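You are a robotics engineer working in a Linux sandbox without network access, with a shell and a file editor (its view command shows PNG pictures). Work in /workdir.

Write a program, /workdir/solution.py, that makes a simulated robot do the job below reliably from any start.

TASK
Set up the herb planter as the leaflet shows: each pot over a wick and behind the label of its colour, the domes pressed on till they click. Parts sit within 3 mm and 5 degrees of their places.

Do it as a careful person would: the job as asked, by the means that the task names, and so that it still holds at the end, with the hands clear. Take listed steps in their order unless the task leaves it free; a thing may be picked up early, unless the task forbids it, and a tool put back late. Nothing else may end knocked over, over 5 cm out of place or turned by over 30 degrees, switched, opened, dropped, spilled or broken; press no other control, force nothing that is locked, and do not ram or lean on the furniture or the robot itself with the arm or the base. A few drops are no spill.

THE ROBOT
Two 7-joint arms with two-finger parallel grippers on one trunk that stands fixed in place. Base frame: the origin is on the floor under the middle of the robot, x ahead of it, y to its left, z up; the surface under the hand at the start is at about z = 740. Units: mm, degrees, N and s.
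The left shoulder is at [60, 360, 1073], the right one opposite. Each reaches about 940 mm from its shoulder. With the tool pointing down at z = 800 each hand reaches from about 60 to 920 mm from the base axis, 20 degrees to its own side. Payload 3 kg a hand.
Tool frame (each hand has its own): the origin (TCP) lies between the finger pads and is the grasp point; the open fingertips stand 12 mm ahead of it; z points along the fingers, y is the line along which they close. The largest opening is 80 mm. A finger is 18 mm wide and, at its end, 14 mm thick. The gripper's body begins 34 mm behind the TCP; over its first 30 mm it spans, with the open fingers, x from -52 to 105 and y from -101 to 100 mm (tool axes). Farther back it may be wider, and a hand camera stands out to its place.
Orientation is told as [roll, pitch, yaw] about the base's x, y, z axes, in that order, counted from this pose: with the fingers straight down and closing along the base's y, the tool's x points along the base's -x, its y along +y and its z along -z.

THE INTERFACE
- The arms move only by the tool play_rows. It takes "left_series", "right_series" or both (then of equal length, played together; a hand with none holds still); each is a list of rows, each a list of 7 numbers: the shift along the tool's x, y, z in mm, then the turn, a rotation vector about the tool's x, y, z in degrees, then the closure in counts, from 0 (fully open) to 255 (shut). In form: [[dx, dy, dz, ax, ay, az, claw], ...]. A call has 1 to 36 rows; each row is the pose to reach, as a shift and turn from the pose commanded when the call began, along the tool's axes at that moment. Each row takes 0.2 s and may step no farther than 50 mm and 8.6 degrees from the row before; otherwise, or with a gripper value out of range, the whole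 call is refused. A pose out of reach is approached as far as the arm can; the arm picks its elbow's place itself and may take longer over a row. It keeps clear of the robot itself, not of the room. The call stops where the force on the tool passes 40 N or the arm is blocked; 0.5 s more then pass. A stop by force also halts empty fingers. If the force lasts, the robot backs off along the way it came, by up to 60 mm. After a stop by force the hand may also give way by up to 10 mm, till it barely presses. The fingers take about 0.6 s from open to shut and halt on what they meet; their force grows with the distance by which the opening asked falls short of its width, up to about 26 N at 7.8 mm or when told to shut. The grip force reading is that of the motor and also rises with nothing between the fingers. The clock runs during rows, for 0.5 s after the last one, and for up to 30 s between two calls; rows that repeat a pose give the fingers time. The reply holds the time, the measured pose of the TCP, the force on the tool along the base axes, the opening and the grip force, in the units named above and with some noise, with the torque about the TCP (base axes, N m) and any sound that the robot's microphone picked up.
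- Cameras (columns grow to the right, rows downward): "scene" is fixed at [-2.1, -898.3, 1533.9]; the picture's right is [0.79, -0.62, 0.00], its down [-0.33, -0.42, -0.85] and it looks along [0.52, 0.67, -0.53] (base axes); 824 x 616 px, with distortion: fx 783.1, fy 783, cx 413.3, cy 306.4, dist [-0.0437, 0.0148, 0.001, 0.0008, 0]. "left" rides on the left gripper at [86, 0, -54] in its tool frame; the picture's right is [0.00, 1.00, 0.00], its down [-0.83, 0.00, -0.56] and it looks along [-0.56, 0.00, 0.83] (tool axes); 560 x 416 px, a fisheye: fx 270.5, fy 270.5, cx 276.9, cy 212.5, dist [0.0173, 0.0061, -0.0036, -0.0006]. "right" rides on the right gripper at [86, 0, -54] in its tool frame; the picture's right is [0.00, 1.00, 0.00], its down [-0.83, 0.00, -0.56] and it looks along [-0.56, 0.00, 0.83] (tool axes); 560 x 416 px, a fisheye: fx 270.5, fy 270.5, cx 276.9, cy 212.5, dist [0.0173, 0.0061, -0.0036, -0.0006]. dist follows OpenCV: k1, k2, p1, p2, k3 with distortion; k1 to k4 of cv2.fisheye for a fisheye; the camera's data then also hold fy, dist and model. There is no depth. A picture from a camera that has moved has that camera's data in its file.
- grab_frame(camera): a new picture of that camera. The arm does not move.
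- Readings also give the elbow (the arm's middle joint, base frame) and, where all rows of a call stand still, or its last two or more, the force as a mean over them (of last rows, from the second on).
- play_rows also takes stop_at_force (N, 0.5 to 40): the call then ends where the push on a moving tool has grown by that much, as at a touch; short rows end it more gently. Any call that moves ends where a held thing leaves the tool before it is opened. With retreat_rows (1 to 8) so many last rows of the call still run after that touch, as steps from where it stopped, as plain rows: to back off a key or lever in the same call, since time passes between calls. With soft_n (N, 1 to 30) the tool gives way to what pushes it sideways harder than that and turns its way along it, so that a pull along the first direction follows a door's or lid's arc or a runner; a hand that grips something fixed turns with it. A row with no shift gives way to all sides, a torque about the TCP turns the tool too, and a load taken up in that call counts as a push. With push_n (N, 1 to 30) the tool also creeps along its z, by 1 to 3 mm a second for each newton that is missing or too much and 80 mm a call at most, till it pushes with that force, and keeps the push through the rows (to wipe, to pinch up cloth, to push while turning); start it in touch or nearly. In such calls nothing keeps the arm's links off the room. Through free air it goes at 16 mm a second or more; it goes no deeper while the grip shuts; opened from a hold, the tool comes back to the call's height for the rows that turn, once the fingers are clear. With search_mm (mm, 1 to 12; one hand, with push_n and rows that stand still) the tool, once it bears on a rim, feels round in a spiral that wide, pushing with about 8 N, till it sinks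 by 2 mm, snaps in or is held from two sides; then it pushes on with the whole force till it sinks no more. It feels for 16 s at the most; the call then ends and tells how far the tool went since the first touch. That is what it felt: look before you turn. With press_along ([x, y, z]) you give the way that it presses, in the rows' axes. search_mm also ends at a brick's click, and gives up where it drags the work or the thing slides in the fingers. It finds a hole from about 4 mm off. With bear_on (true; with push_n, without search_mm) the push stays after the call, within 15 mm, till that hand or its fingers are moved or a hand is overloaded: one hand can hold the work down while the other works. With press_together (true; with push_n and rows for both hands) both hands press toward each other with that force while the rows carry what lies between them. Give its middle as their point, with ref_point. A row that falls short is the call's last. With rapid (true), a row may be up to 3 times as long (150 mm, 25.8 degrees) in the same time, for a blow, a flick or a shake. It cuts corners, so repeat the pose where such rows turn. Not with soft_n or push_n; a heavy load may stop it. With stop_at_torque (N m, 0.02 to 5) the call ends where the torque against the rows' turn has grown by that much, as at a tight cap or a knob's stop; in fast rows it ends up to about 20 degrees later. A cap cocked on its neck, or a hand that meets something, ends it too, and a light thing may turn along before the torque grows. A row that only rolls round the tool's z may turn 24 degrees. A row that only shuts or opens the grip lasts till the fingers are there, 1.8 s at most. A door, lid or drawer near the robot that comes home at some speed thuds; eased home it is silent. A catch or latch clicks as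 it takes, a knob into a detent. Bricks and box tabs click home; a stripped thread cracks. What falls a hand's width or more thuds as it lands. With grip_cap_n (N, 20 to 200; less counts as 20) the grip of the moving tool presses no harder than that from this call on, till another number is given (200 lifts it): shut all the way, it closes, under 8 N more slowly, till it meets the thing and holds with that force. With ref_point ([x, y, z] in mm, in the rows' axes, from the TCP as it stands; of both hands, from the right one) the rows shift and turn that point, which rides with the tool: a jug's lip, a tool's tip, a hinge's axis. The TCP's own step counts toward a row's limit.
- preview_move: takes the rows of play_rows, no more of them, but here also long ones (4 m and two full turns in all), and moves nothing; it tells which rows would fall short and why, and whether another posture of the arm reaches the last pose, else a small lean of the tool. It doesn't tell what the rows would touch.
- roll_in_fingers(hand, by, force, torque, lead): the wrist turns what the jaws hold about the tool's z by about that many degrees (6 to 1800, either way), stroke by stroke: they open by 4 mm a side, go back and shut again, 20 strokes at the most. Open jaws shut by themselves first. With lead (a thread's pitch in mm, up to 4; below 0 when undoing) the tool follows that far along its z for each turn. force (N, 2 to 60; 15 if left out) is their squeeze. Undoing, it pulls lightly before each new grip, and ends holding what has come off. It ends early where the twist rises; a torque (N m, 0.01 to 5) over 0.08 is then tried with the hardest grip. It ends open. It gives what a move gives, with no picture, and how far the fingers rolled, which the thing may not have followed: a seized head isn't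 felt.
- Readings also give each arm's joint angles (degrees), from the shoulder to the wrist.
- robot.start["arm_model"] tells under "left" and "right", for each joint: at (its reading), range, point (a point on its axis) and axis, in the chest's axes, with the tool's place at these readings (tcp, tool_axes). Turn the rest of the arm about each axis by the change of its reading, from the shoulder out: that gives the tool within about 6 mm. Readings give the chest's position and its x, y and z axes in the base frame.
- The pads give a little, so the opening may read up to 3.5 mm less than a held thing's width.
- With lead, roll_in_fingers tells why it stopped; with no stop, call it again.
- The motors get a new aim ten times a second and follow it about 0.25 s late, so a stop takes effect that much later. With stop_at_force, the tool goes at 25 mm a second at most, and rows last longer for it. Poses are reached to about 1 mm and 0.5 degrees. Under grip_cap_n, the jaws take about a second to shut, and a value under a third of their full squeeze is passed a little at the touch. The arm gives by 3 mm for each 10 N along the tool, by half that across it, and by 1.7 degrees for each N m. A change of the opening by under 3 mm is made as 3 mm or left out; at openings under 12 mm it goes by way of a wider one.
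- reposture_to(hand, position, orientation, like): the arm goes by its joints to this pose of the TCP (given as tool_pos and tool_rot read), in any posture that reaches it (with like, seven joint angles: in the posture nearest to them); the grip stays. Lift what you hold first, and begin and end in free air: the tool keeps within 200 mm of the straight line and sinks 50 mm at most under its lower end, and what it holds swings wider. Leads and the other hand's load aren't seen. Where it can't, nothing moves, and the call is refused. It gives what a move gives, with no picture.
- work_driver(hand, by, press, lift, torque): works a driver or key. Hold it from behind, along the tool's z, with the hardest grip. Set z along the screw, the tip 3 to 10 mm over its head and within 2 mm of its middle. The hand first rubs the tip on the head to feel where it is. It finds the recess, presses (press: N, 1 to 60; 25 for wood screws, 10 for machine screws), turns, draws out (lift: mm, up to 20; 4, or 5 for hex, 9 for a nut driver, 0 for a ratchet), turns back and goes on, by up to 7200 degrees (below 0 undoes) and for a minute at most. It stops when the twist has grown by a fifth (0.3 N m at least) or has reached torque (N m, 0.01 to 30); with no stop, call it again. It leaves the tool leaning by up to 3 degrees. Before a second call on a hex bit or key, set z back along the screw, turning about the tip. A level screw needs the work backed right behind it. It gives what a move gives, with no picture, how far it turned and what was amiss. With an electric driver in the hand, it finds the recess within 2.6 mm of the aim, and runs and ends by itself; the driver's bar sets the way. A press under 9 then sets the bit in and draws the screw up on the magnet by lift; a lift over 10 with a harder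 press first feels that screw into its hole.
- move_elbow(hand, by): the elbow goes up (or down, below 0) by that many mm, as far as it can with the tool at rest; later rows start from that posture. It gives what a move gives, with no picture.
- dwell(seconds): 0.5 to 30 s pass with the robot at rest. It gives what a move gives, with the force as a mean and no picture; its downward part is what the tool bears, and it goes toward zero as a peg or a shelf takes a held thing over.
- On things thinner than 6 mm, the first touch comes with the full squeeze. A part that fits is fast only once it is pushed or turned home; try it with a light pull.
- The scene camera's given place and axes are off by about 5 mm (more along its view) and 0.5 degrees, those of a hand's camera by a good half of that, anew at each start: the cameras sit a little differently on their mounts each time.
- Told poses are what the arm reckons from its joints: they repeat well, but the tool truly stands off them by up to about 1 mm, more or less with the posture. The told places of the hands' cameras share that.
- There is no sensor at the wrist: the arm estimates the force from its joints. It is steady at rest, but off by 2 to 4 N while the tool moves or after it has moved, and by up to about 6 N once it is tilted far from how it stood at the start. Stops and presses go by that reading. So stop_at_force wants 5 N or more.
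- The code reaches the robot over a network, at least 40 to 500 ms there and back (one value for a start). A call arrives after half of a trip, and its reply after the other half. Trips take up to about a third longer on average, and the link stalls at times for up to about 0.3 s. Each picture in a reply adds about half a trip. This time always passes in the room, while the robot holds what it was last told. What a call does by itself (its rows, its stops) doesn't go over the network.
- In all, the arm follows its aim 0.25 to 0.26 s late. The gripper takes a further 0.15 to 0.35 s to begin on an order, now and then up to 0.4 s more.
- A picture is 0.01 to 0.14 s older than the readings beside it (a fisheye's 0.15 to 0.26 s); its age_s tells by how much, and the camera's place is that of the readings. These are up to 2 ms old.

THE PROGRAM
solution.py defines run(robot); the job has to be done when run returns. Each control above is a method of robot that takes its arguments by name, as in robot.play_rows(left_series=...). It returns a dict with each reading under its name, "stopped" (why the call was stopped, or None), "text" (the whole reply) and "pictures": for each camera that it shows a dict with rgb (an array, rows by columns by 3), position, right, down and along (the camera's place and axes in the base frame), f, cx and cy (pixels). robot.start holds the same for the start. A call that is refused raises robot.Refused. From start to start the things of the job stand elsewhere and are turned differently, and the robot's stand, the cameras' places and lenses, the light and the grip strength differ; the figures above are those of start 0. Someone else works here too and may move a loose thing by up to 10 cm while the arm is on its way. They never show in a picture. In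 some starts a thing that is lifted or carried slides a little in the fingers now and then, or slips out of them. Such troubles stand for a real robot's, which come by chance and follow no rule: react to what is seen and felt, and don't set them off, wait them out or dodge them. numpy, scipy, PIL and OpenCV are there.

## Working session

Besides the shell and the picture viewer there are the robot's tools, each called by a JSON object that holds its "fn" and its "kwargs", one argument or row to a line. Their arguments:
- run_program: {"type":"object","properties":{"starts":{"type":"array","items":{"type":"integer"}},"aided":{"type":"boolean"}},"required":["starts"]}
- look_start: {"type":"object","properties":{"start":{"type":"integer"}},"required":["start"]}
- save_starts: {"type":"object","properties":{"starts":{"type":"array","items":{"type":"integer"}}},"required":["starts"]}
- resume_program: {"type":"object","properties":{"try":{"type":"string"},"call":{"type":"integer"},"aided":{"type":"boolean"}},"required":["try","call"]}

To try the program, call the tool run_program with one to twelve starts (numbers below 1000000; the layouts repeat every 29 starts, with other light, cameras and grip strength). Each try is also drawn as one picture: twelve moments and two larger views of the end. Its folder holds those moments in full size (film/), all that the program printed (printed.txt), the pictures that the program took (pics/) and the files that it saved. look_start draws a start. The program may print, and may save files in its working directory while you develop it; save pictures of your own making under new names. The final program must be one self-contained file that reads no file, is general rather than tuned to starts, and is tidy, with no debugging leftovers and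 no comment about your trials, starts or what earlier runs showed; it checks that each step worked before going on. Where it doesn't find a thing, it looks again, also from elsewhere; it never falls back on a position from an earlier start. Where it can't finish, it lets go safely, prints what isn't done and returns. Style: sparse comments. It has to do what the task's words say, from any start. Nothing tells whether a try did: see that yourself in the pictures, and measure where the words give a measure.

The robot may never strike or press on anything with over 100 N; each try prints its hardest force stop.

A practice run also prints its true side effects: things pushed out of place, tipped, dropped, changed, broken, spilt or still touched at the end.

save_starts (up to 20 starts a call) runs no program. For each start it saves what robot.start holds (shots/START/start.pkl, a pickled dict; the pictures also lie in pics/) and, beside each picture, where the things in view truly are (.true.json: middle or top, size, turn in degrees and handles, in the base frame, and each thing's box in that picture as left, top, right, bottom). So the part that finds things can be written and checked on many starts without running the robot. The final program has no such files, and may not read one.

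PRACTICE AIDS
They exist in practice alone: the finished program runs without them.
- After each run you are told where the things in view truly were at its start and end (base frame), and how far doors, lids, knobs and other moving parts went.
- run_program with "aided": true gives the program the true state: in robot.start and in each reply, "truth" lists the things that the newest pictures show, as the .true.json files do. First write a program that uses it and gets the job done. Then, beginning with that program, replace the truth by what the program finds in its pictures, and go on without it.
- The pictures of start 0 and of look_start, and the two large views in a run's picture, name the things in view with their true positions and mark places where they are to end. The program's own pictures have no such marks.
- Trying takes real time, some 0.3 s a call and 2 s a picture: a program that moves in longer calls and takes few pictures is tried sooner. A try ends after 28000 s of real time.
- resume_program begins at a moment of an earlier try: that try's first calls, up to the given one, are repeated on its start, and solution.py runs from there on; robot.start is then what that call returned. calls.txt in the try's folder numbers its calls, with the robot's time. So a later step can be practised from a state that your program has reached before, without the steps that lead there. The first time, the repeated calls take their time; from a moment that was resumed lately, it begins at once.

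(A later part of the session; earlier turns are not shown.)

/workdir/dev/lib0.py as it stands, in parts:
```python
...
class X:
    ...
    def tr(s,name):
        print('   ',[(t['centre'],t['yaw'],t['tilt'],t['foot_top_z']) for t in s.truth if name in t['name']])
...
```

View /workdir/pics/a.png

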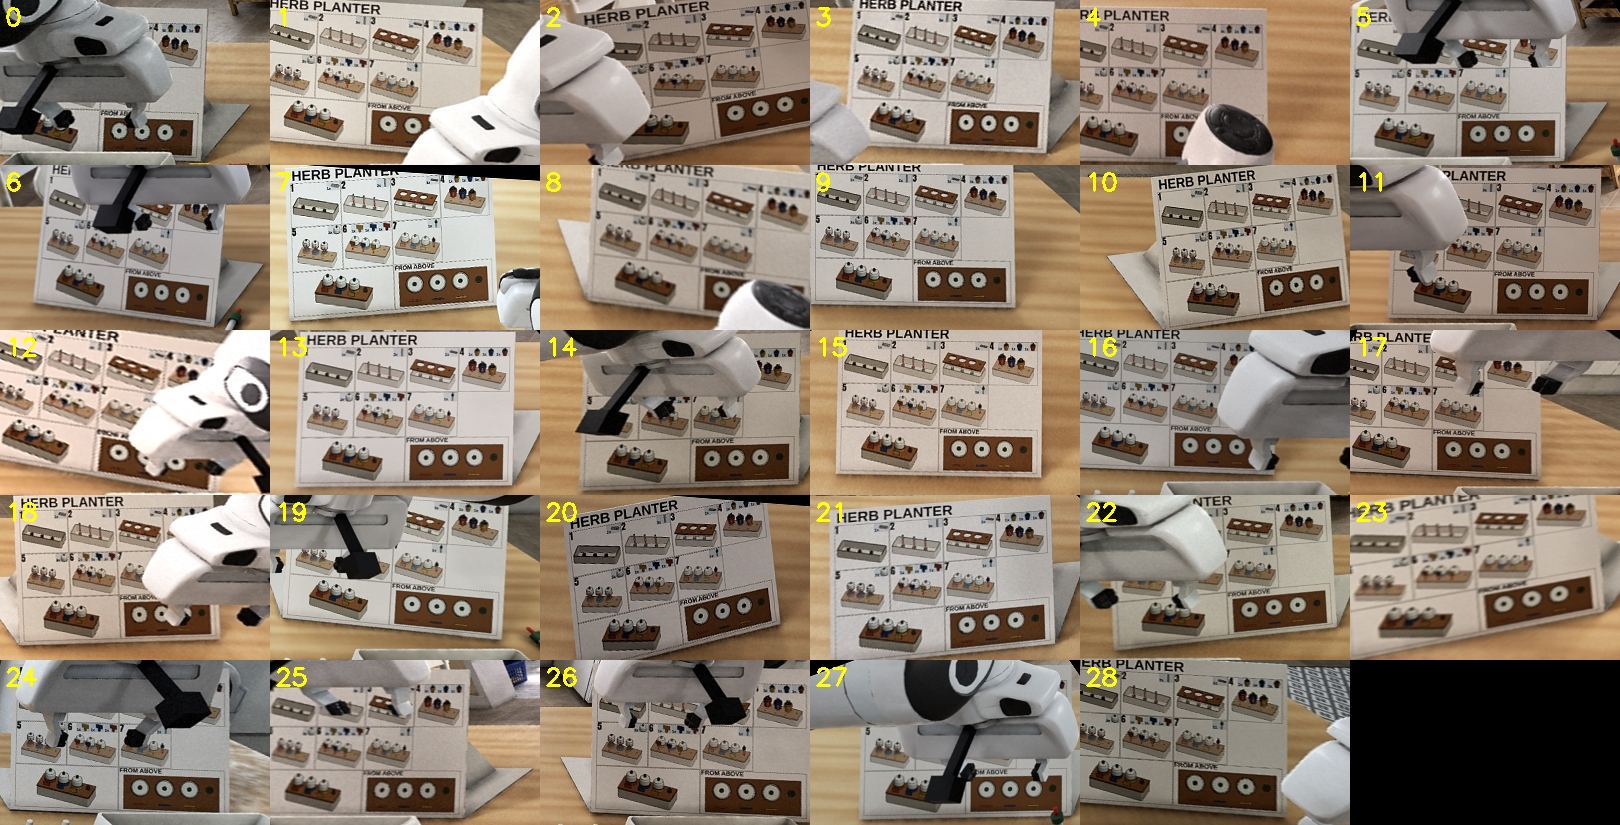

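```bash
cd /workdir; ls; cat dev/cam.py; cat dev/lib0.py; cat dev/calib0.py
```

```text
dev
pics
runs
shots
solution.py
start0
import numpy as np, cv2, pickle
def proj(c,P):
    P=np.asarray(P,float)
    M=np.array([c['right'],c['down'],c['along']])
    q=(P-c['position'])@M.T
    k=c['dist']
    if c['model']=='fisheye':
        r=np.hypot(q[...,0],q[...,1])+1e-9
        t=np.arctan2(r,q[...,2]); t2=t*t
        s=t*(1+t2*(k[0]+t2*(k[1]+t2*(k[2]+t2*k[3]))))/r
        x,y=q[...,0]*s,q[...,1]*s
    else:
        a,b=q[...,0]/q[...,2],q[...,1]/q[...,2]; r2=a*a+b*b
        s=1+r2*(k[0]+r2*(k[1]+r2*k[4]))
        x=a*s+2*k[2]*a*b+k[3]*(r2+2*a*a); y=b*s+k[2]*(r2+2*b*b)+2*k[3]*a*b
    return np.stack([c['f']*x+c['cx'],c['fy']*y+c['cy']],-1)
def plane(c,o,u,v,ur,vr,res,grid=10):
    us=np.arange(ur[0],ur[1],res);vs=np.arange(vr[0],vr[1],res)
    P=np.array(o,float)+us[None,:,None]*np.array(u,float)+vs[:,None,None]*np.array(v,float)
    m=proj(c,P).astype(np.float32)
    im=cv2.remap(c['rgb'][...,::-1].copy(),m[...,0],m[...,1],cv2.INTER_CUBIC)
    if grid:
        for a in range(int(np.ceil(ur[0]/grid))*grid,int(ur[1]),grid):
            x=int((a-ur[0])/res); cv2.line(im,(x,0),(x,8),(0,255,255)); 
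            if a%(2*grid)==0: cv2.putText(im,str(a),(x-8,20),0,0.35,(0,255,255))
            for b in range(int(np.ceil(vr[0]/grid))*grid,int(vr[1]),grid):
                y=int((b-vr[0])/res); im[y,x]=(255,0,255); im[y,min(x+1,im.shape[1]-1)]=(255,0,255)
        for b in range(int(np.ceil(vr[0]/grid))*grid,int(vr[1]),grid):
            y=int((b-vr[0])/res); cv2.line(im,(0,y),(8,y),(0,255,255)); cv2.putText(im,str(b),(10,y+4),0,0.35,(0,255,255))
    return im
import numpy as np, pickle, time
from scipy.spatial.transform import Rotation as Rot
R0=np.diag([-1.,1,-1]); Z=np.array([0,0,1.])
def ori(yaw=0,lean=0):
    return Rot.from_euler('yz',[-lean,yaw],degrees=True).as_matrix()@R0
class X:
    def __init__(s,robot):
        s.robot=robot; s.r=robot.start; s.c={'left':0,'right':0}; s.log=[]; s.truth=robot.start['truth']
    def pose(s,h):
        r=s.r
        return np.array(r[h+'_tool_pos']),Rot.from_euler('xyz',r[h+'_tool_rot'],degrees=True).as_matrix()@R0
    def move(s,h,p=None,R=None,w=None,step=40,rep=1,say=None,**kw):
        p0,Ra=s.pose(h); p=p0 if p is None else np.array(p,float); R=Ra if R is None else R
        if w is not None: s.c[h]=int(round((80-w)/80*255))
        d=Ra.T@(p-p0); rv=Rot.from_matrix(Ra.T@R).as_rotvec(degrees=True)
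        n=int(max(np.linalg.norm(d)/step,np.linalg.norm(rv)/8))+1
        rows=[[*map(float,d*k/n),*map(float,rv*k/n),s.c[h]] for k in range(1,n+1)]
        rows+=[rows[-1]]*rep
        r=s.robot.play_rows(**{h+'_series':rows},**kw); s.r=r
        q,Q=s.pose(h)
        if say or r['stopped'] or r.get('heard'): print(say,r['t'],'pos',q,'err',(q-p).round(1),Rot.from_matrix(Q@R.T).as_rotvec(degrees=True).round(1),'F',r[h+'_ft_force'],'w',r[h+'_opening'],(r['stopped'] or '')[:70],r.get('heard',''))
        return r
    def shot(s,h,tag):
        r=s.robot.grab_frame(camera=h); s.log.append((tag,h,r)); s.truth=r['truth']; return r
    def tr(s,name):
        print('   ',[(t['centre'],t['yaw'],t['tilt'],t['foot_top_z']) for t in s.truth if name in t['name']])
    def get(s,name): return [t for t in s.truth if name in t['name']]
    def end(s):
        pickle.dump(s.log,open('log.pkl','wb'))
import sys; sys.path.insert(0,'dev')
from cam import *
from scipy.spatial.transform import Rotation as Rot
from scipy.optimize import least_squares
from scipy.ndimage import map_coordinates, gaussian_filter1d
LOG=pickle.load(open('runs/003_start5/log.pkl','rb'))
L={t:r['pictures'][h] for t,h,r in LOG}
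def corr(c,x):
    M=np.array([c['right'],c['down'],c['along']]).T
    d=dict(c); M2=M@Rot.from_rotvec(x[3:6],degrees=True).as_matrix()
    d['position']=c['position']+M@x[:3]; d['right'],d['down'],d['along']=M2.T
    return d
def circ(c,r,n=40):
    a=np.arange(n)*2*np.pi/n; u=np.stack([np.cos(a),np.sin(a),0*a],1)
    return np.array(c)+r*u,u
def line(a,b,nrm,n):
    t=(np.arange(n)+.5)/n
    return np.array(a)+t[:,None]*(np.array(b)-a),np.tile(nrm,(n,1)).astype(float)
names=['hx','hy0','hy1','hy2','hr','fx','fy','fr','sx','sl','sw','L','W','sz','sr','TL','TW']
g0=np.array([15,-55,20,95,26,15,-116,6.5,-38,7.5,2,145,55,770,5.5,145,55.])
def model(g):
    G=dict(zip(names,g)); out=[]
    D=np.array([490,5,765.5]);T=np.array([640,5,0])
    for k in range(3):
        y=G['hy%d'%k]
        out.append(circ(D+[G['hx'],y,0],G['hr']))
        for s in(-1,1):
            out.append(line(D+[G['sx']+s*G['sw'],y-5,0],D+[G['sx']+s*G['sw'],y+5,0],[s,0,0],5))
            out.append(line(D+[G['sx']-.5,y+s*G['sl'],0],D+[G['sx']+.5,y+s*G['sl'],0],[0,s,0],2))
        out.append(circ(T+[G['hx'],y,G['sz']],G['sr'],16))
    out.append(circ(D+[G['fx'],G['fy'],0],G['fr'],16))
    for s in(-1,1):
        out.append(line(D+[s*G['W'],-140,0],D+[s*G['W'],140,0],[s,0,0],40))
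        out.append(line(D+[-50,s*G['L'],0],D+[50,s*G['L'],0],[0,s,0],16))
    return np.vstack([o[0] for o in out]),np.vstack([o[1] for o in out])
def measure(c,P,N,reach):
    p=proj(c,P); t=np.cross(N,[0,0,1]); tt=proj(c,P+.1*t)-p; n=np.stack([tt[:,1],-tt[:,0]],1); n/=np.linalg.norm(n,axis=1)[:,None]
    n*=np.sign(((proj(c,P+.1*N)-p)*n).sum(1))[:,None]
    s=np.arange(-reach-1,reach+1.01,.25)
    q=p[:,None]+s[None,:,None]*n[:,None]
    im=c['rgb'].astype(np.float32)
    v=cv2.remap(im,q[...,0].astype(np.float32),q[...,1].astype(np.float32),cv2.INTER_CUBIC)
    g=np.linalg.norm(gaussian_filter1d(v,2.5,axis=1,order=1,mode='nearest'),axis=2)*4
    i=g[:,4:-4].argmax(1)+4; r=np.arange(len(i))
    a,b,cc=g[r,i-1],g[r,i],g[r,i+1]
    off=s[i]+.25*np.clip(.5*(a-cc)/(a-2*b+cc-1e-9),-1,1)
    ok=(b>8)&(np.abs(off)<reach-.1)&(p[:,0]>10)&(p[:,0]<550)&(p[:,1]>5)&(p[:,1]<280)
    return p+off[:,None]*n,n,ok
def run(views,free):
    x=np.zeros(6);g=g0.copy()
    for reach in(6,4,3,2,2):
        P,N=model(g)
        ms=[measure(corr(L[v],x),P,N,reach) for v in views]
        def res(z):
            P,_=model(z[6:] if free and reach<4 else g)
            return np.concatenate([(((proj(corr(L[v],z[:6]),P)-q)*n).sum(1))[ok] for v,(q,n,ok) in zip(views,ms)]+[(z[6:]-g0)*.01])
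        s=least_squares(res,np.r_[x,g],loss='cauchy',f_scale=.3)
        x,g=s.x[:6],s.x[6:]
    print(x.round(2),dict(zip(names,g.round(2).tolist())),np.median(np.abs(s.fun)))
    return x,g
if __name__=='__main__':
    xl,g=run(['a','trough_top','trough','deck_top','deck','deck2','pots'],True)
    run(['trough_top','deck2'],False)
    run(['deck_top','deck'],False)
    xr,g=run(['trough2','hand1','dome','dome2'],False)
    pickle.dump((xl,xr),open('dev/x5.pkl','wb'))
```

```bash
cd /workdir; cat solution.py; ls runs runs/004_start5 | head -60; python3 -c "
import json
d=json.load(open('shots/5/pics/000_scene.true.json'))
print(json.dumps(d)[:5000])"
```

```text
import numpy as np, pickle, time
from scipy.spatial.transform import Rotation as Rot
R0=np.diag([-1.,1,-1]); Z=np.array([0,0,1.])
def ori(yaw=0,lean=0):
    return Rot.from_euler('yz',[-lean,yaw],degrees=True).as_matrix()@R0
class X:
    def __init__(s,robot):
        s.robot=robot; s.r=robot.start; s.c={'left':0,'right':0}; s.log=[]; s.truth=robot.start['truth']
    def pose(s,h):
        r=s.r
        return np.array(r[h+'_tool_pos']),Rot.from_euler('xyz',r[h+'_tool_rot'],degrees=True).as_matrix()@R0
    def move(s,h,p=None,R=None,w=None,step=40,rep=1,say=None,**kw):
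        p0,Ra=s.pose(h); p=p0 if p is None else np.array(p,float); R=Ra if R is None else R
        if w is not None: s.c[h]=int(round((80-w)/80*255))
        d=Ra.T@(p-p0); rv=Rot.from_matrix(Ra.T@R).as_rotvec(degrees=True)
        n=int(max(np.linalg.norm(d)/step,np.linalg.norm(rv)/8))+1
        rows=[[*map(float,d*k/n),*map(float,rv*k/n),s.c[h]] for k in range(1,n+1)]
        rows+=[rows[-1]]*rep
        r=s.robot.play_rows(**{h+'_series':rows},**kw); s.r=r
        q,Q=s.pose(h)
        if say or r['stopped'] or r.get('heard'): print(say,r['t'],'pos',q,'err',(q-p).round(1),Rot.from_matrix(Q@R.T).as_rotvec(degrees=True).round(1),'F',r[h+'_ft_force'],'w',r[h+'_opening'],(r['stopped'] or '')[:70],r.get('heard',''))
        return r
    def shot(s,h,tag):
        r=s.robot.grab_frame(camera=h); s.log.append((tag,h,r)); s.truth=r['truth']; return r
    def tr(s,name):
        print('   ',[(t['centre'],t['yaw'],t['tilt'],t['foot_top_z']) for t in s.truth if name in t['name']])
    def get(s,name): return [t for t in s.truth if name in t['name']]
    def end(s):
        pickle.dump(s.log,open('log.pkl','wb'))
def run(robot):
    x=X(robot); h='left'
    x.move('right',[350,-450,1050],ori())
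    T=np.array(x.get('trough')[0]['centre']); T[2]=0
    for z,web in ((768,-17.5),(765,-17.5),(768,-17.5)):
        x.shot(h,'a')
        d=x.get('deck')[0]; a=d['yaw']+90
        if abs(a)>90: continue
        p=np.array([*d['centre'][:2],z])+Rot.from_euler('z',a,degrees=True).apply([15,web,0])
        x.move(h,p+Z*40,ori(a),36)
        x.move(h,p,ori(a),step=5,stop_at_force=8)
        x.move(h,w=0,rep=3,say='grip')
        for k in range(3):
            r=x.move(h,p+Z*(3,10,30)[k],step=3,rep=2,say='lift'); x.shot(h,'lift'); x.tr('deck'); print(r['left_ft_torque'])
            if r['stopped']: break
        else:
            x.shot('scene','lifted')
            x.move(h,p,step=4,stop_at_force=8)
        x.move(h,w=36,rep=3)
        x.move(h,p+Z*100)
    if abs(T[0]-640)<1 and abs(T[1]-5)<1:
        p=np.array([600,100,900.])
        x.move(h,p,ori(),say='go',rep=3)
        for k in range(3): x.move(h,p,ori(),say='fix',rep=3)
        for k in range(6):
            r=robot.play_rows(left_series=[[0,0.3,0,0,0,0,100]]*3); x.r=r; print(r['left_tool_pos'],r['left_tool_rot'])
        for k in range(6):
            r=robot.play_rows(left_series=[[0,0,3,0,0,0,100]]*3); x.r=r; print(r['left_tool_pos'],r['left_tool_rot'])
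        for k in range(3):
            r=robot.play_rows(left_series=[[0,0,0,0,0,0,100]]*5); x.r=r; print(r['left_tool_pos'],r['left_tool_rot'])
        for k in range(4):
            r=robot.play_rows(left_series=[[0,0,30*(-1)**k*j/6,0,0,0,100] for j in range(1,7)]); x.r=r; print(r['left_tool_pos'],r['left_tool_rot'])
    x.end()
runs:
003_start5
004_start5
005_start3
005_start5

runs/004_start5:
calls.txt
film
film.png
log.pkl
pics
printed.txt
solution.py
{"time_s": 0.0, "things": [{"name": "wick stick", "centre": [675.0, 210.0, 778.0], "size": [10.0, 10.0, 55.0], "yaw": -90.0, "tilt": 0, "foot_top_z": [751.0, 806.0], "box": [423, 239, 430, 259]}, {"name": "wick stick", "centre": [675.0, 272.0, 778.0], "size": [10.0, 10.0, 55.0], "yaw": -90.0, "tilt": 0, "foot_top_z": [751.0, 806.0], "box": [404, 224, 411, 246]}, {"name": "wick stick", "centre": [675.0, 334.0, 778.0], "size": [10.0, 10.0, 55.0], "yaw": -90.0, "tilt": 0, "foot_top_z": [751.0, 806.0], "box": [387, 211, 393, 232]}, {"name": "oak deck", "centre": [490.0, 5.0, 758.0], "size": [290.0, 110.0, 15.0], "yaw": -90.0, "tilt": 0, "foot_top_z": [751.0, 766.0], "box": [307, 299, 482, 443]}, {"name": "orange herb pot", "centre": [530.0, 325.0, 794.0], "size": [58.0, 58.0, 86.0], "yaw": -90.0, "tilt": 0, "foot_top_z": [751.0, 837.0], "box": [298, 213, 334, 260]}, {"name": "blue herb pot", "centre": [580.0, 225.0, 794.0], "size": [58.0, 58.0, 86.0], "yaw": -90.0, "tilt": 0, "foot_top_z": [751.0, 837.0], "box": [352, 228, 389, 287]}, {"name": "yellow herb pot", "centre": [480.0, 230.0, 794.0], "size": [58.0, 58.0, 86.0], "yaw": -90.0, "tilt": 0, "foot_top_z": [751.0, 837.0], "box": [292, 241, 330, 301]}, {"name": "basil label", "centre": [675.0, -267.0, 777.0], "size": [36.0, 4.0, 46.0], "yaw": -90.0, "tilt": 0, "foot_top_z":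 [754.0, 800.0], "box": [623, 400, 651, 434]}, {"name": "thyme label", "centre": [675.0, -339.0, 777.0], "size": [36.0, 4.0, 46.0], "yaw": -90.0, "tilt": 0, "foot_top_z": [754.0, 800.0], "box": [670, 437, 701, 473]}, {"name": "parsley label", "centre": [675.0, -195.0, 777.0], "size": [36.0, 4.0, 46.0], "yaw": -90.0, "tilt": 0, "foot_top_z": [754.0, 800.0], "box": [583, 368, 608, 399]}, {"name": "level float", "centre": [726.0, -311.0, 781.0], "size": [22.0, 22.0, 82.0], "yaw": -178.0, "tilt": 0, "foot_top_z": [740.0, 822.0], "box": [686, 400, 710, 451]}, {"name": "clear dome", "centre": [480.0, -215.0, 780.0], "size": [55.0, 55.0, 59.0], "yaw": -90.0, "tilt": 0, "foot_top_z": [751.0, 810.0], "box": [448, 431, 499, 492]}, {"name": "clear dome", "centre": [564.0, -198.0, 780.0], "size": [55.0, 55.0, 59.0], "yaw": 171.0, "tilt": 0, "foot_top_z": [751.0, 810.0], "box": [500, 398, 548, 455]}, {"name": "clear dome", "centre": [480.0, -315.0, 780.0], "size": [55.0, 55.0, 59.0], "yaw": -90.0, "tilt": 0, "foot_top_z": [751.0, 810.0], "box": [500, 490, 557, 557]}, {"name": "herb planter board", "centre": [570.0, 5.0, 758.0], "size": [800.0, 300.0, 36.0], "yaw": -90.0, "tilt": 0, "foot_top_z": [740.0, 776.0], "box": [242, 220, 744, 620]}, {"name": "planter trough", "centre": [640.0, 5.0, 781.0], "size": [290.0, 110.0, 60.0], "yaw": -90.0, "tilt": 0, "foot_top_z": [751.0, 811.0], "box": [398, 251, 577, 402]}]}
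```

View /workdir/start0/pics/000_scene.png

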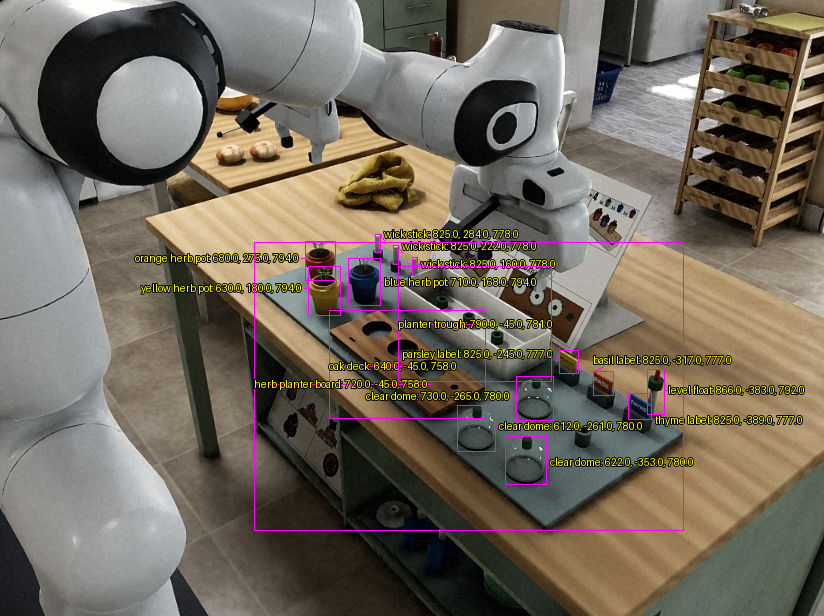

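```bash
cd /workdir; python3 -c "
import pickle,cv2,numpy as np
ims=[]
for s in (0,5,6,21):
    st=pickle.load(open(f'shots/{s}/start.pkl','rb'))
    ims.append(np.hstack([st['pictures'][h]['rgb'][...,::-1] for h in ('left','right')]))
cv2.imwrite('/tmp/a.png',np.vstack(ims))
print(st.keys()); print(st['arm_model']['left'])
L=pickle.load(open('runs/004_start5/log.pkl','rb')); print([(t,h) for t,h,r in L])
L=pickle.load(open('runs/003_start5/log.pkl','rb')); print([(t,h) for t,h,r in L])
"
```

```text
dict_keys(['stopped', 'text', 't', 'left_tool_pos', 'left_tool_rot', 'left_ft_force', 'left_ft_torque', 'left_opening', 'left_gripper_force', 'left_joint angles', 'left_elbow', 'right_tool_pos', 'right_tool_rot', 'right_ft_force', 'right_ft_torque', 'right_opening', 'right_gripper_force', 'right_joint angles', 'right_elbow', 'chest position', 'chest axes', 'pictures', 'arm_model'])
{'at': [16.75, 11.35, 4.01, 108.02, -0.86, 60.63, 21.09], 'range': [[-164.0, 164.0], [-99.0, 99.0], [-164.0, 164.0], [6.0, 174.0], [-164.0, 164.0], [-33.0, 179.0], [-209.0, 119.0]], 'point': [[60.0, 360.0, 0.0], [60.0, 360.0, 0.0], [119.6, 342.1, 309.8], [195.2, 313.3, 293.6], [545.6, 179.3, 177.4], [545.6, 179.3, 177.4], [627.7, 147.5, 70.4]], 'axis': [[0.0, 0.0, -1.0], [0.2882, 0.9576, 0.0], [-0.1885, 0.0567, -0.9804], [0.3531, 0.9355, -0.0138], [-0.8132, 0.3142, 0.49], [0.36, 0.9329, -0.0007], [-0.0002, 0.0008, 1.0]], 'slides': [False, False, False, False, False, False, False], 'tcp': [627.7, 147.5, -29.6], 'tool_axes': [[-1.0, 0.0002, -0.0002], [0.0002, 1.0, -0.0008], [0.0002, -0.0008, -1.0]]}
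[('wick_pre', 'left'), ('wick_held', 'left'), ('wick_over', 'left'), ('wick_sc', 'scene'), ('wick_in', 'left'), ('wick_done', 'left'), ('wick_pre', 'left'), ('wick_held', 'left'), ('wick_over', 'left'), ('wick_sc', 'scene'), ('wick_in', 'left'), ('wick_done', 'left'), ('wick_pre', 'left'), ('wick_held', 'left'), ('wick_over', 'left'), ('wick_sc', 'scene'), ('wick_in', 'left'), ('wick_done', 'left'), ('deck_pre', 'left'), ('deck_held', 'left'), ('deck_over', 'left'), ('deck_sc', 'scene'), ('deck_in', 'left'), ('deck_done', 'left'), ('yellow_pre', 'left'), ('yellow_held', 'left'), ('yellow_over', 'left'), ('yellow_sc', 'scene'), ('yellow_in', 'left'), ('yellow_done', 'left'), ('blue_pre', 'left'), ('blue_held', 'left'), ('blue_over', 'left'), ('blue_sc', 'scene'), ('blue_in', 'left'), ('blue_done', 'left'), ('orange_pre', 'left'), ('orange_held', 'left'), ('orange_over', 'left'), ('orange_sc', 'scene'), ('orange_in', 'left'), ('orange_done', 'left'), ('dome_pre', 'right'), ('dome_held', 'right'), ('dome_over', 'right'), ('dome_sc', 'scene'), ('dome_in', 'right'), ('dome_in2', 'right'), ('dome_done', 'right'), ('dome_pre', 'right'), ('dome_held', 'right'), ('dome_over', 'right'), ('dome_sc', 'scene'), ('dome_in', 'right'), ('dome_in2', 'right'), ('dome_done', 'right'), ('dome_pre', 'right'), ('dome_held', 'right'), ('dome_over', 'right'), ('dome_sc', 'scene'), ('dome_in', 'right'), ('dome_in2', 'right'), ('dome_done', 'right'), ('basil_pre', 'right'), ('basil_held', 'right'), ('basil_over', 'right'), ('basil_sc', 'scene'), ('basil_in', 'right'), ('basil_done', 'right'), ('thyme_pre', 'right'), ('thyme_held', 'right'), ('thyme_over', 'right'), ('thyme_sc', 'scene'), ('thyme_in', 'right'), ('thyme_done', 'right'), ('parsley_pre', 'right'), ('parsley_held', 'right'), ('parsley_over',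 'right'), ('parsley_sc', 'scene'), ('parsley_in', 'right'), ('parsley_done', 'right'), ('float_pre', 'right'), ('float_held', 'right'), ('float_over', 'right'), ('float_sc', 'scene'), ('float_in', 'right'), ('float_done', 'right'), ('end', 'scene')]
[('a', 'left'), ('trough_top', 'left'), ('trough', 'left'), ('deck_top', 'left'), ('deck', 'left'), ('deck2', 'left'), ('wicks', 'left'), ('wicks2', 'left'), ('pots', 'left'), ('pots2', 'left'), ('dome', 'right'), ('dome2', 'right'), ('labels', 'right'), ('labels2', 'right'), ('float', 'right'), ('trough2', 'right'), ('hand1', 'right'), ('sc', 'scene'), ('hand2', 'right'), ('sc', 'scene'), ('hand3', 'right'), ('sc', 'scene'), ('closed', 'left')]
```

View /tmp/a.png

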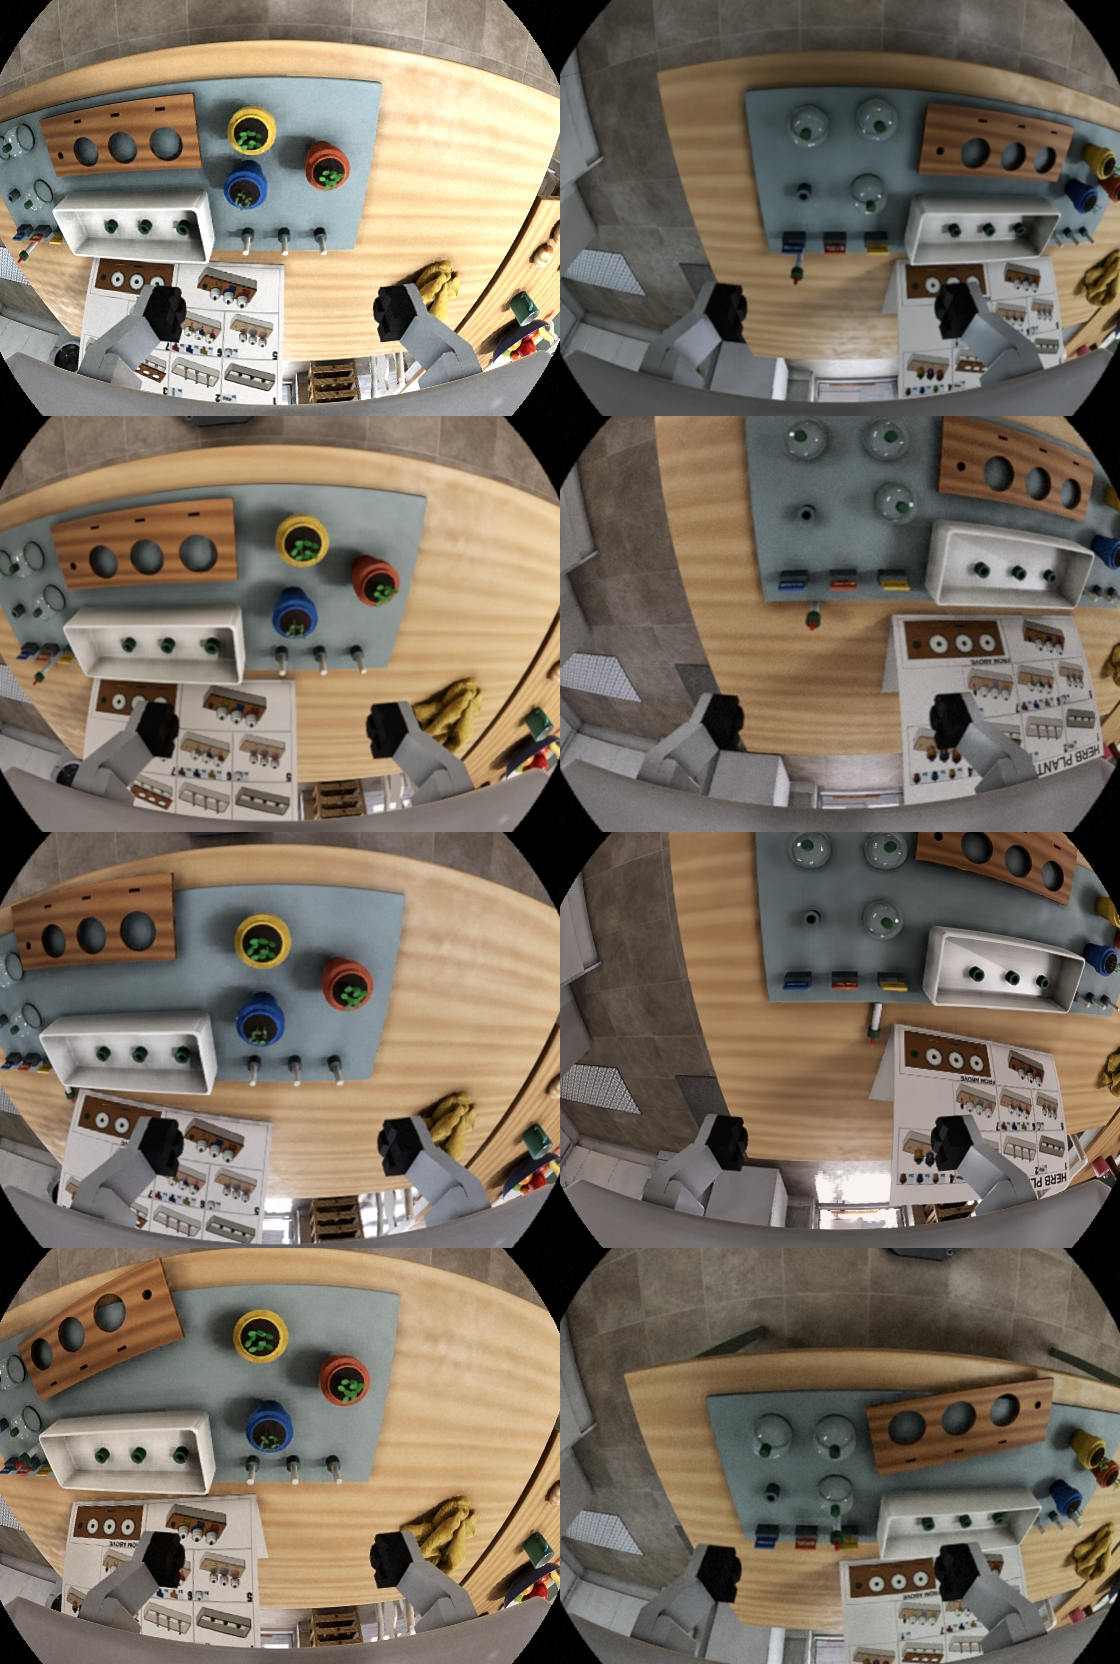

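```bash
cd /workdir; python3 -c "
import json,pickle,numpy as np
for s in range(29):
    T={}
    for c in ('scene','left','right'):
        for t in json.load(open(f'shots/{s}/pics/000_{c}.true.json'))['things']: T[(t['name'],tuple(t['centre']))]=t
    L=list(T.values()); tr=[t for t in L if 'trough' in t['name']][0]['centre']
    f=[t for t in L if 'float' in t['name']][0]; d=[t for t in L if 'deck' in t['name']][0]
    st=pickle.load(open(f'shots/{s}/start.pkl','rb'))
    print(s,tr[:2],'fl',np.subtract(f['centre'],[*tr[:2],0]),f['yaw'],f['tilt'],'deck',np.subtract(d['centre'],[*tr[:2],0]),d['yaw']+90,d['tilt'],np.round(st['left_tool_pos']),np.round(st['right_tool_pos']), [t['name'] for t in L if not any(k in t['name'] for k in ('wick','deck','pot','label','float','dome','planter'))])
print(json.dumps([t for t in L if 'float' in t['name']]))
print(open('shots/6/pics/000_right.true.json').read()[:100])
print([t for t in json.load(open('shots/6/pics/000_right.true.json'))['things'] if 'float' in t['name'] or 'leaf' in t['name']])
"
```

```text
0 [790.0, -45.0] fl [  76. -338.  792.] 76.0 0 deck [-150.    0.  758.] 0.0 0 [ 621.  211. 1064.] [ 604. -312. 1072.] []
1 [740.0, 55.0] fl [-181. -379.  792.] -93.0 0 deck [-150.    0.  758.] 0.0 0 [ 560.  298. 1004.] [ 616. -205. 1078.] []
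2 [790.0, -45.0] fl [-189. -444.  750.] 46.0 84 deck [-150.    0.  758.] 0.0 0 [ 553.  152. 1049.] [ 629. -285. 1075.] []
3 [690.0, 5.0] fl [ -73. -277.  792.] -117.0 0 deck [-150.    0.  758.] 0.0 0 [ 559.  226. 1066.] [ 533. -181. 1062.] []
4 [690.0, -95.0] fl [   1. -310.  792.] 21.0 0 deck [-150.    0.  758.] 0.0 0 [ 508.  114. 1015.] [ 544. -366. 1106.] []
5 [640.0, 5.0] fl [  86. -316.  781.] -178.0 0 deck [-150.    0.  758.] 0.0 0 [ 486.  199. 1041.] [ 601. -276. 1070.] []
6 [640.0, -45.0] fl [ 122. -218.  750.] -96.0 84 deck [-197.  -29.  758.] -4.0 0 [ 502.  196. 1033.] [ 617. -328. 1101.] []
7 [690.0, 55.0] fl [-168. -378.  792.] -97.0 0 deck [-150.    0.  758.] 0.0 0 [ 548.  340. 1054.] [ 618. -179. 1057.] []
8 [740.0, 5.0] fl [-227. -233.  781.] 56.0 0 deck [-150.    0.  758.] 0.0 0 [ 558.  247. 1039.] [ 629. -292. 1060.] []
9 [690.0, 105.0] fl [-140. -395.  792.] 139.0 0 deck [-150.    0.  758.] 0.0 0 [ 319.  691. 1005.] [ 562. -179. 1087.] []
10 [790.0, 55.0] fl [  -5. -347.  792.] 38.0 0 deck [-188.  -12.  758.] 173.0 0 [ 346.  667. 1002.] [ 602. -221. 1055.] []
11 [590.0, -95.0] fl [-193. -379.  792.] -116.0 0 deck [-150.    0.  758.] 0.0 0 [ 511.  167. 1027.] [ 420. -301. 1098.] []
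12 [740.0, -95.0] fl [ -97. -286.  792.] 34.0 0 deck [-150.    0.  758.] 0.0 0 [ 657.  144. 1024.] [ 531. -330. 1104.] []
13 [790.0, 5.0] fl [  -5. -361.  792.] -137.0 0 deck [-150.    0.  758.] 0.0 0 [ 602.  242. 1010.] [ 471. -219. 1104.] []
14 [590.0, 55.0] fl [   6. -329.  792.] -112.0 0 deck [-150.    0.  758.] 0.0 0 [ 590.  284. 1098.] [ 644. -183. 1024.] []
15 [740.0, 5.0] fl [  54. -407.  781.] -158.0 0 deck [-150.    0.  758.] 0.0 0 [ 552.  256. 1055.] [ 539. -272. 1099.] []
16 [690.0, 105.0] fl [ -38. -292.  792.] 104.0 0 deck [-150.    0.  758.] 0.0 0 [ 480.  300. 1080.] [ 583. -170. 1036.] []
17 [590.0, 5.0] fl [  68. -327.  792.] 81.0 0 deck [-150.    0.  758.] 0.0 0 [ 559.  272. 1047.] [ 472. -206. 1104.] []
18 [640.0, 5.0] fl [  74. -369.  792.] 17.0 0 deck [-150.    0.  758.] 0.0 0 [ 542.  206. 1097.] [ 624. -225. 1061.] []
19 [640.0, -45.0] fl [ 121. -290.  750.] -83.0 84 deck [-150.    0.  758.] 0.0 0 [ 641.  257. 1035.] [ 503. -271. 1001.] []
20 [740.0, -45.0] fl [ -97. -344.  792.] 153.0 0 deck [-150.    0.  758.] 0.0 0 [ 556.  201. 1038.] [ 593. -346. 1083.] []
21 [740.0, -95.0] fl [  -6. -218.  792.] -158.0 0 deck [-180.  -27.  758.] 193.0 0 [ 628.  147. 1043.] [ 492. -312. 1032.] []
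22 [590.0, 55.0] fl [ -87. -384.  792.] 51.0 0 deck [-150.    0.  758.] 0.0 0 [ 520.  318. 1017.] [ 495. -163. 1072.] []
23 [690.0, 5.0] fl [-149. -397.  792.] -91.0 0 deck [-150.    0.  758.] 0.0 0 [ 534.  263. 1080.] [ 522. -212. 1012.] []
24 [690.0, -45.0] fl [  -5. -344.  792.] -139.0 0 deck [-183.    9.  758.] 193.0 0 [ 578.  269. 1026.] [ 584. -276. 1048.] []
25 [640.0, 55.0] fl [-160. -442.  750.] 5.0 84 deck [-167.   11.  758.] 193.0 0 [ 494.  242. 1040.] [ 680. -140. 1022.] []
26 [640.0, -45.0] fl [ -22. -307.  792.] 54.0 0 deck [-150.    0.  758.] 0.0 0 [ 630.  148. 1050.] [ 515. -272. 1020.] []
27 [640.0, -45.0] fl [  89. -252.  781.] -161.0 0 deck [-148.    9.  758.] 4.0 0 [ 528.  204. 1062.] [ 578. -332. 1062.] []
28 [690.0, -45.0] fl [-190. -442.  750.] 175.0 84 deck [-150.    0.  758.] 0.0 0 [ 598.  248. 1109.] [ 577. -289. 1100.] []
[{"name": "level float", "centre": [500.0, -487.0, 750.0], "size": [22.0, 22.0, 82.0], "yaw": 175.0, "tilt": 84, "foot_top_z": [731.0, 769.0], "box": [120, 57, 173, 79]}]
{"time_s": 0.0, "things": [{"name": "wick stick", "centre": [675.0, 160.0, 778.0], "size": [10.0, 10
[{'name': 'level float', 'centre': [762.0, -263.0, 750.0], 'size': [22.0, 22.0, 82.0], 'yaw': -96.0, 'tilt': 84, 'foot_top_z': [733.0, 767.0], 'box': [307, 170, 322, 214]}]
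```

```bash
cd /workdir; python3 -c "
import pickle,cv2,numpy as np
L=pickle.load(open('runs/004_start5/log.pkl','rb'))
sel={}
for t,h,r in L:
    if h!='scene': sel.setdefault(t,r['pictures'][h]['rgb'][...,::-1])
tags=['wick_pre','wick_over','yellow_pre','yellow_over','dome_pre','dome_over','basil_pre','basil_held','float_held']
ims=[sel[t] for t in tags]
cv2.imwrite('/tmp/a.png',np.vstack([np.hstack(ims[i:i+3]) for i in (0,3,6)]))
print({k:v for k,v in L[0][2].items() if k not in('pictures','truth')})
"
```

```text
{'stopped': None, 'text': 'taken', 'taken': ''}
```

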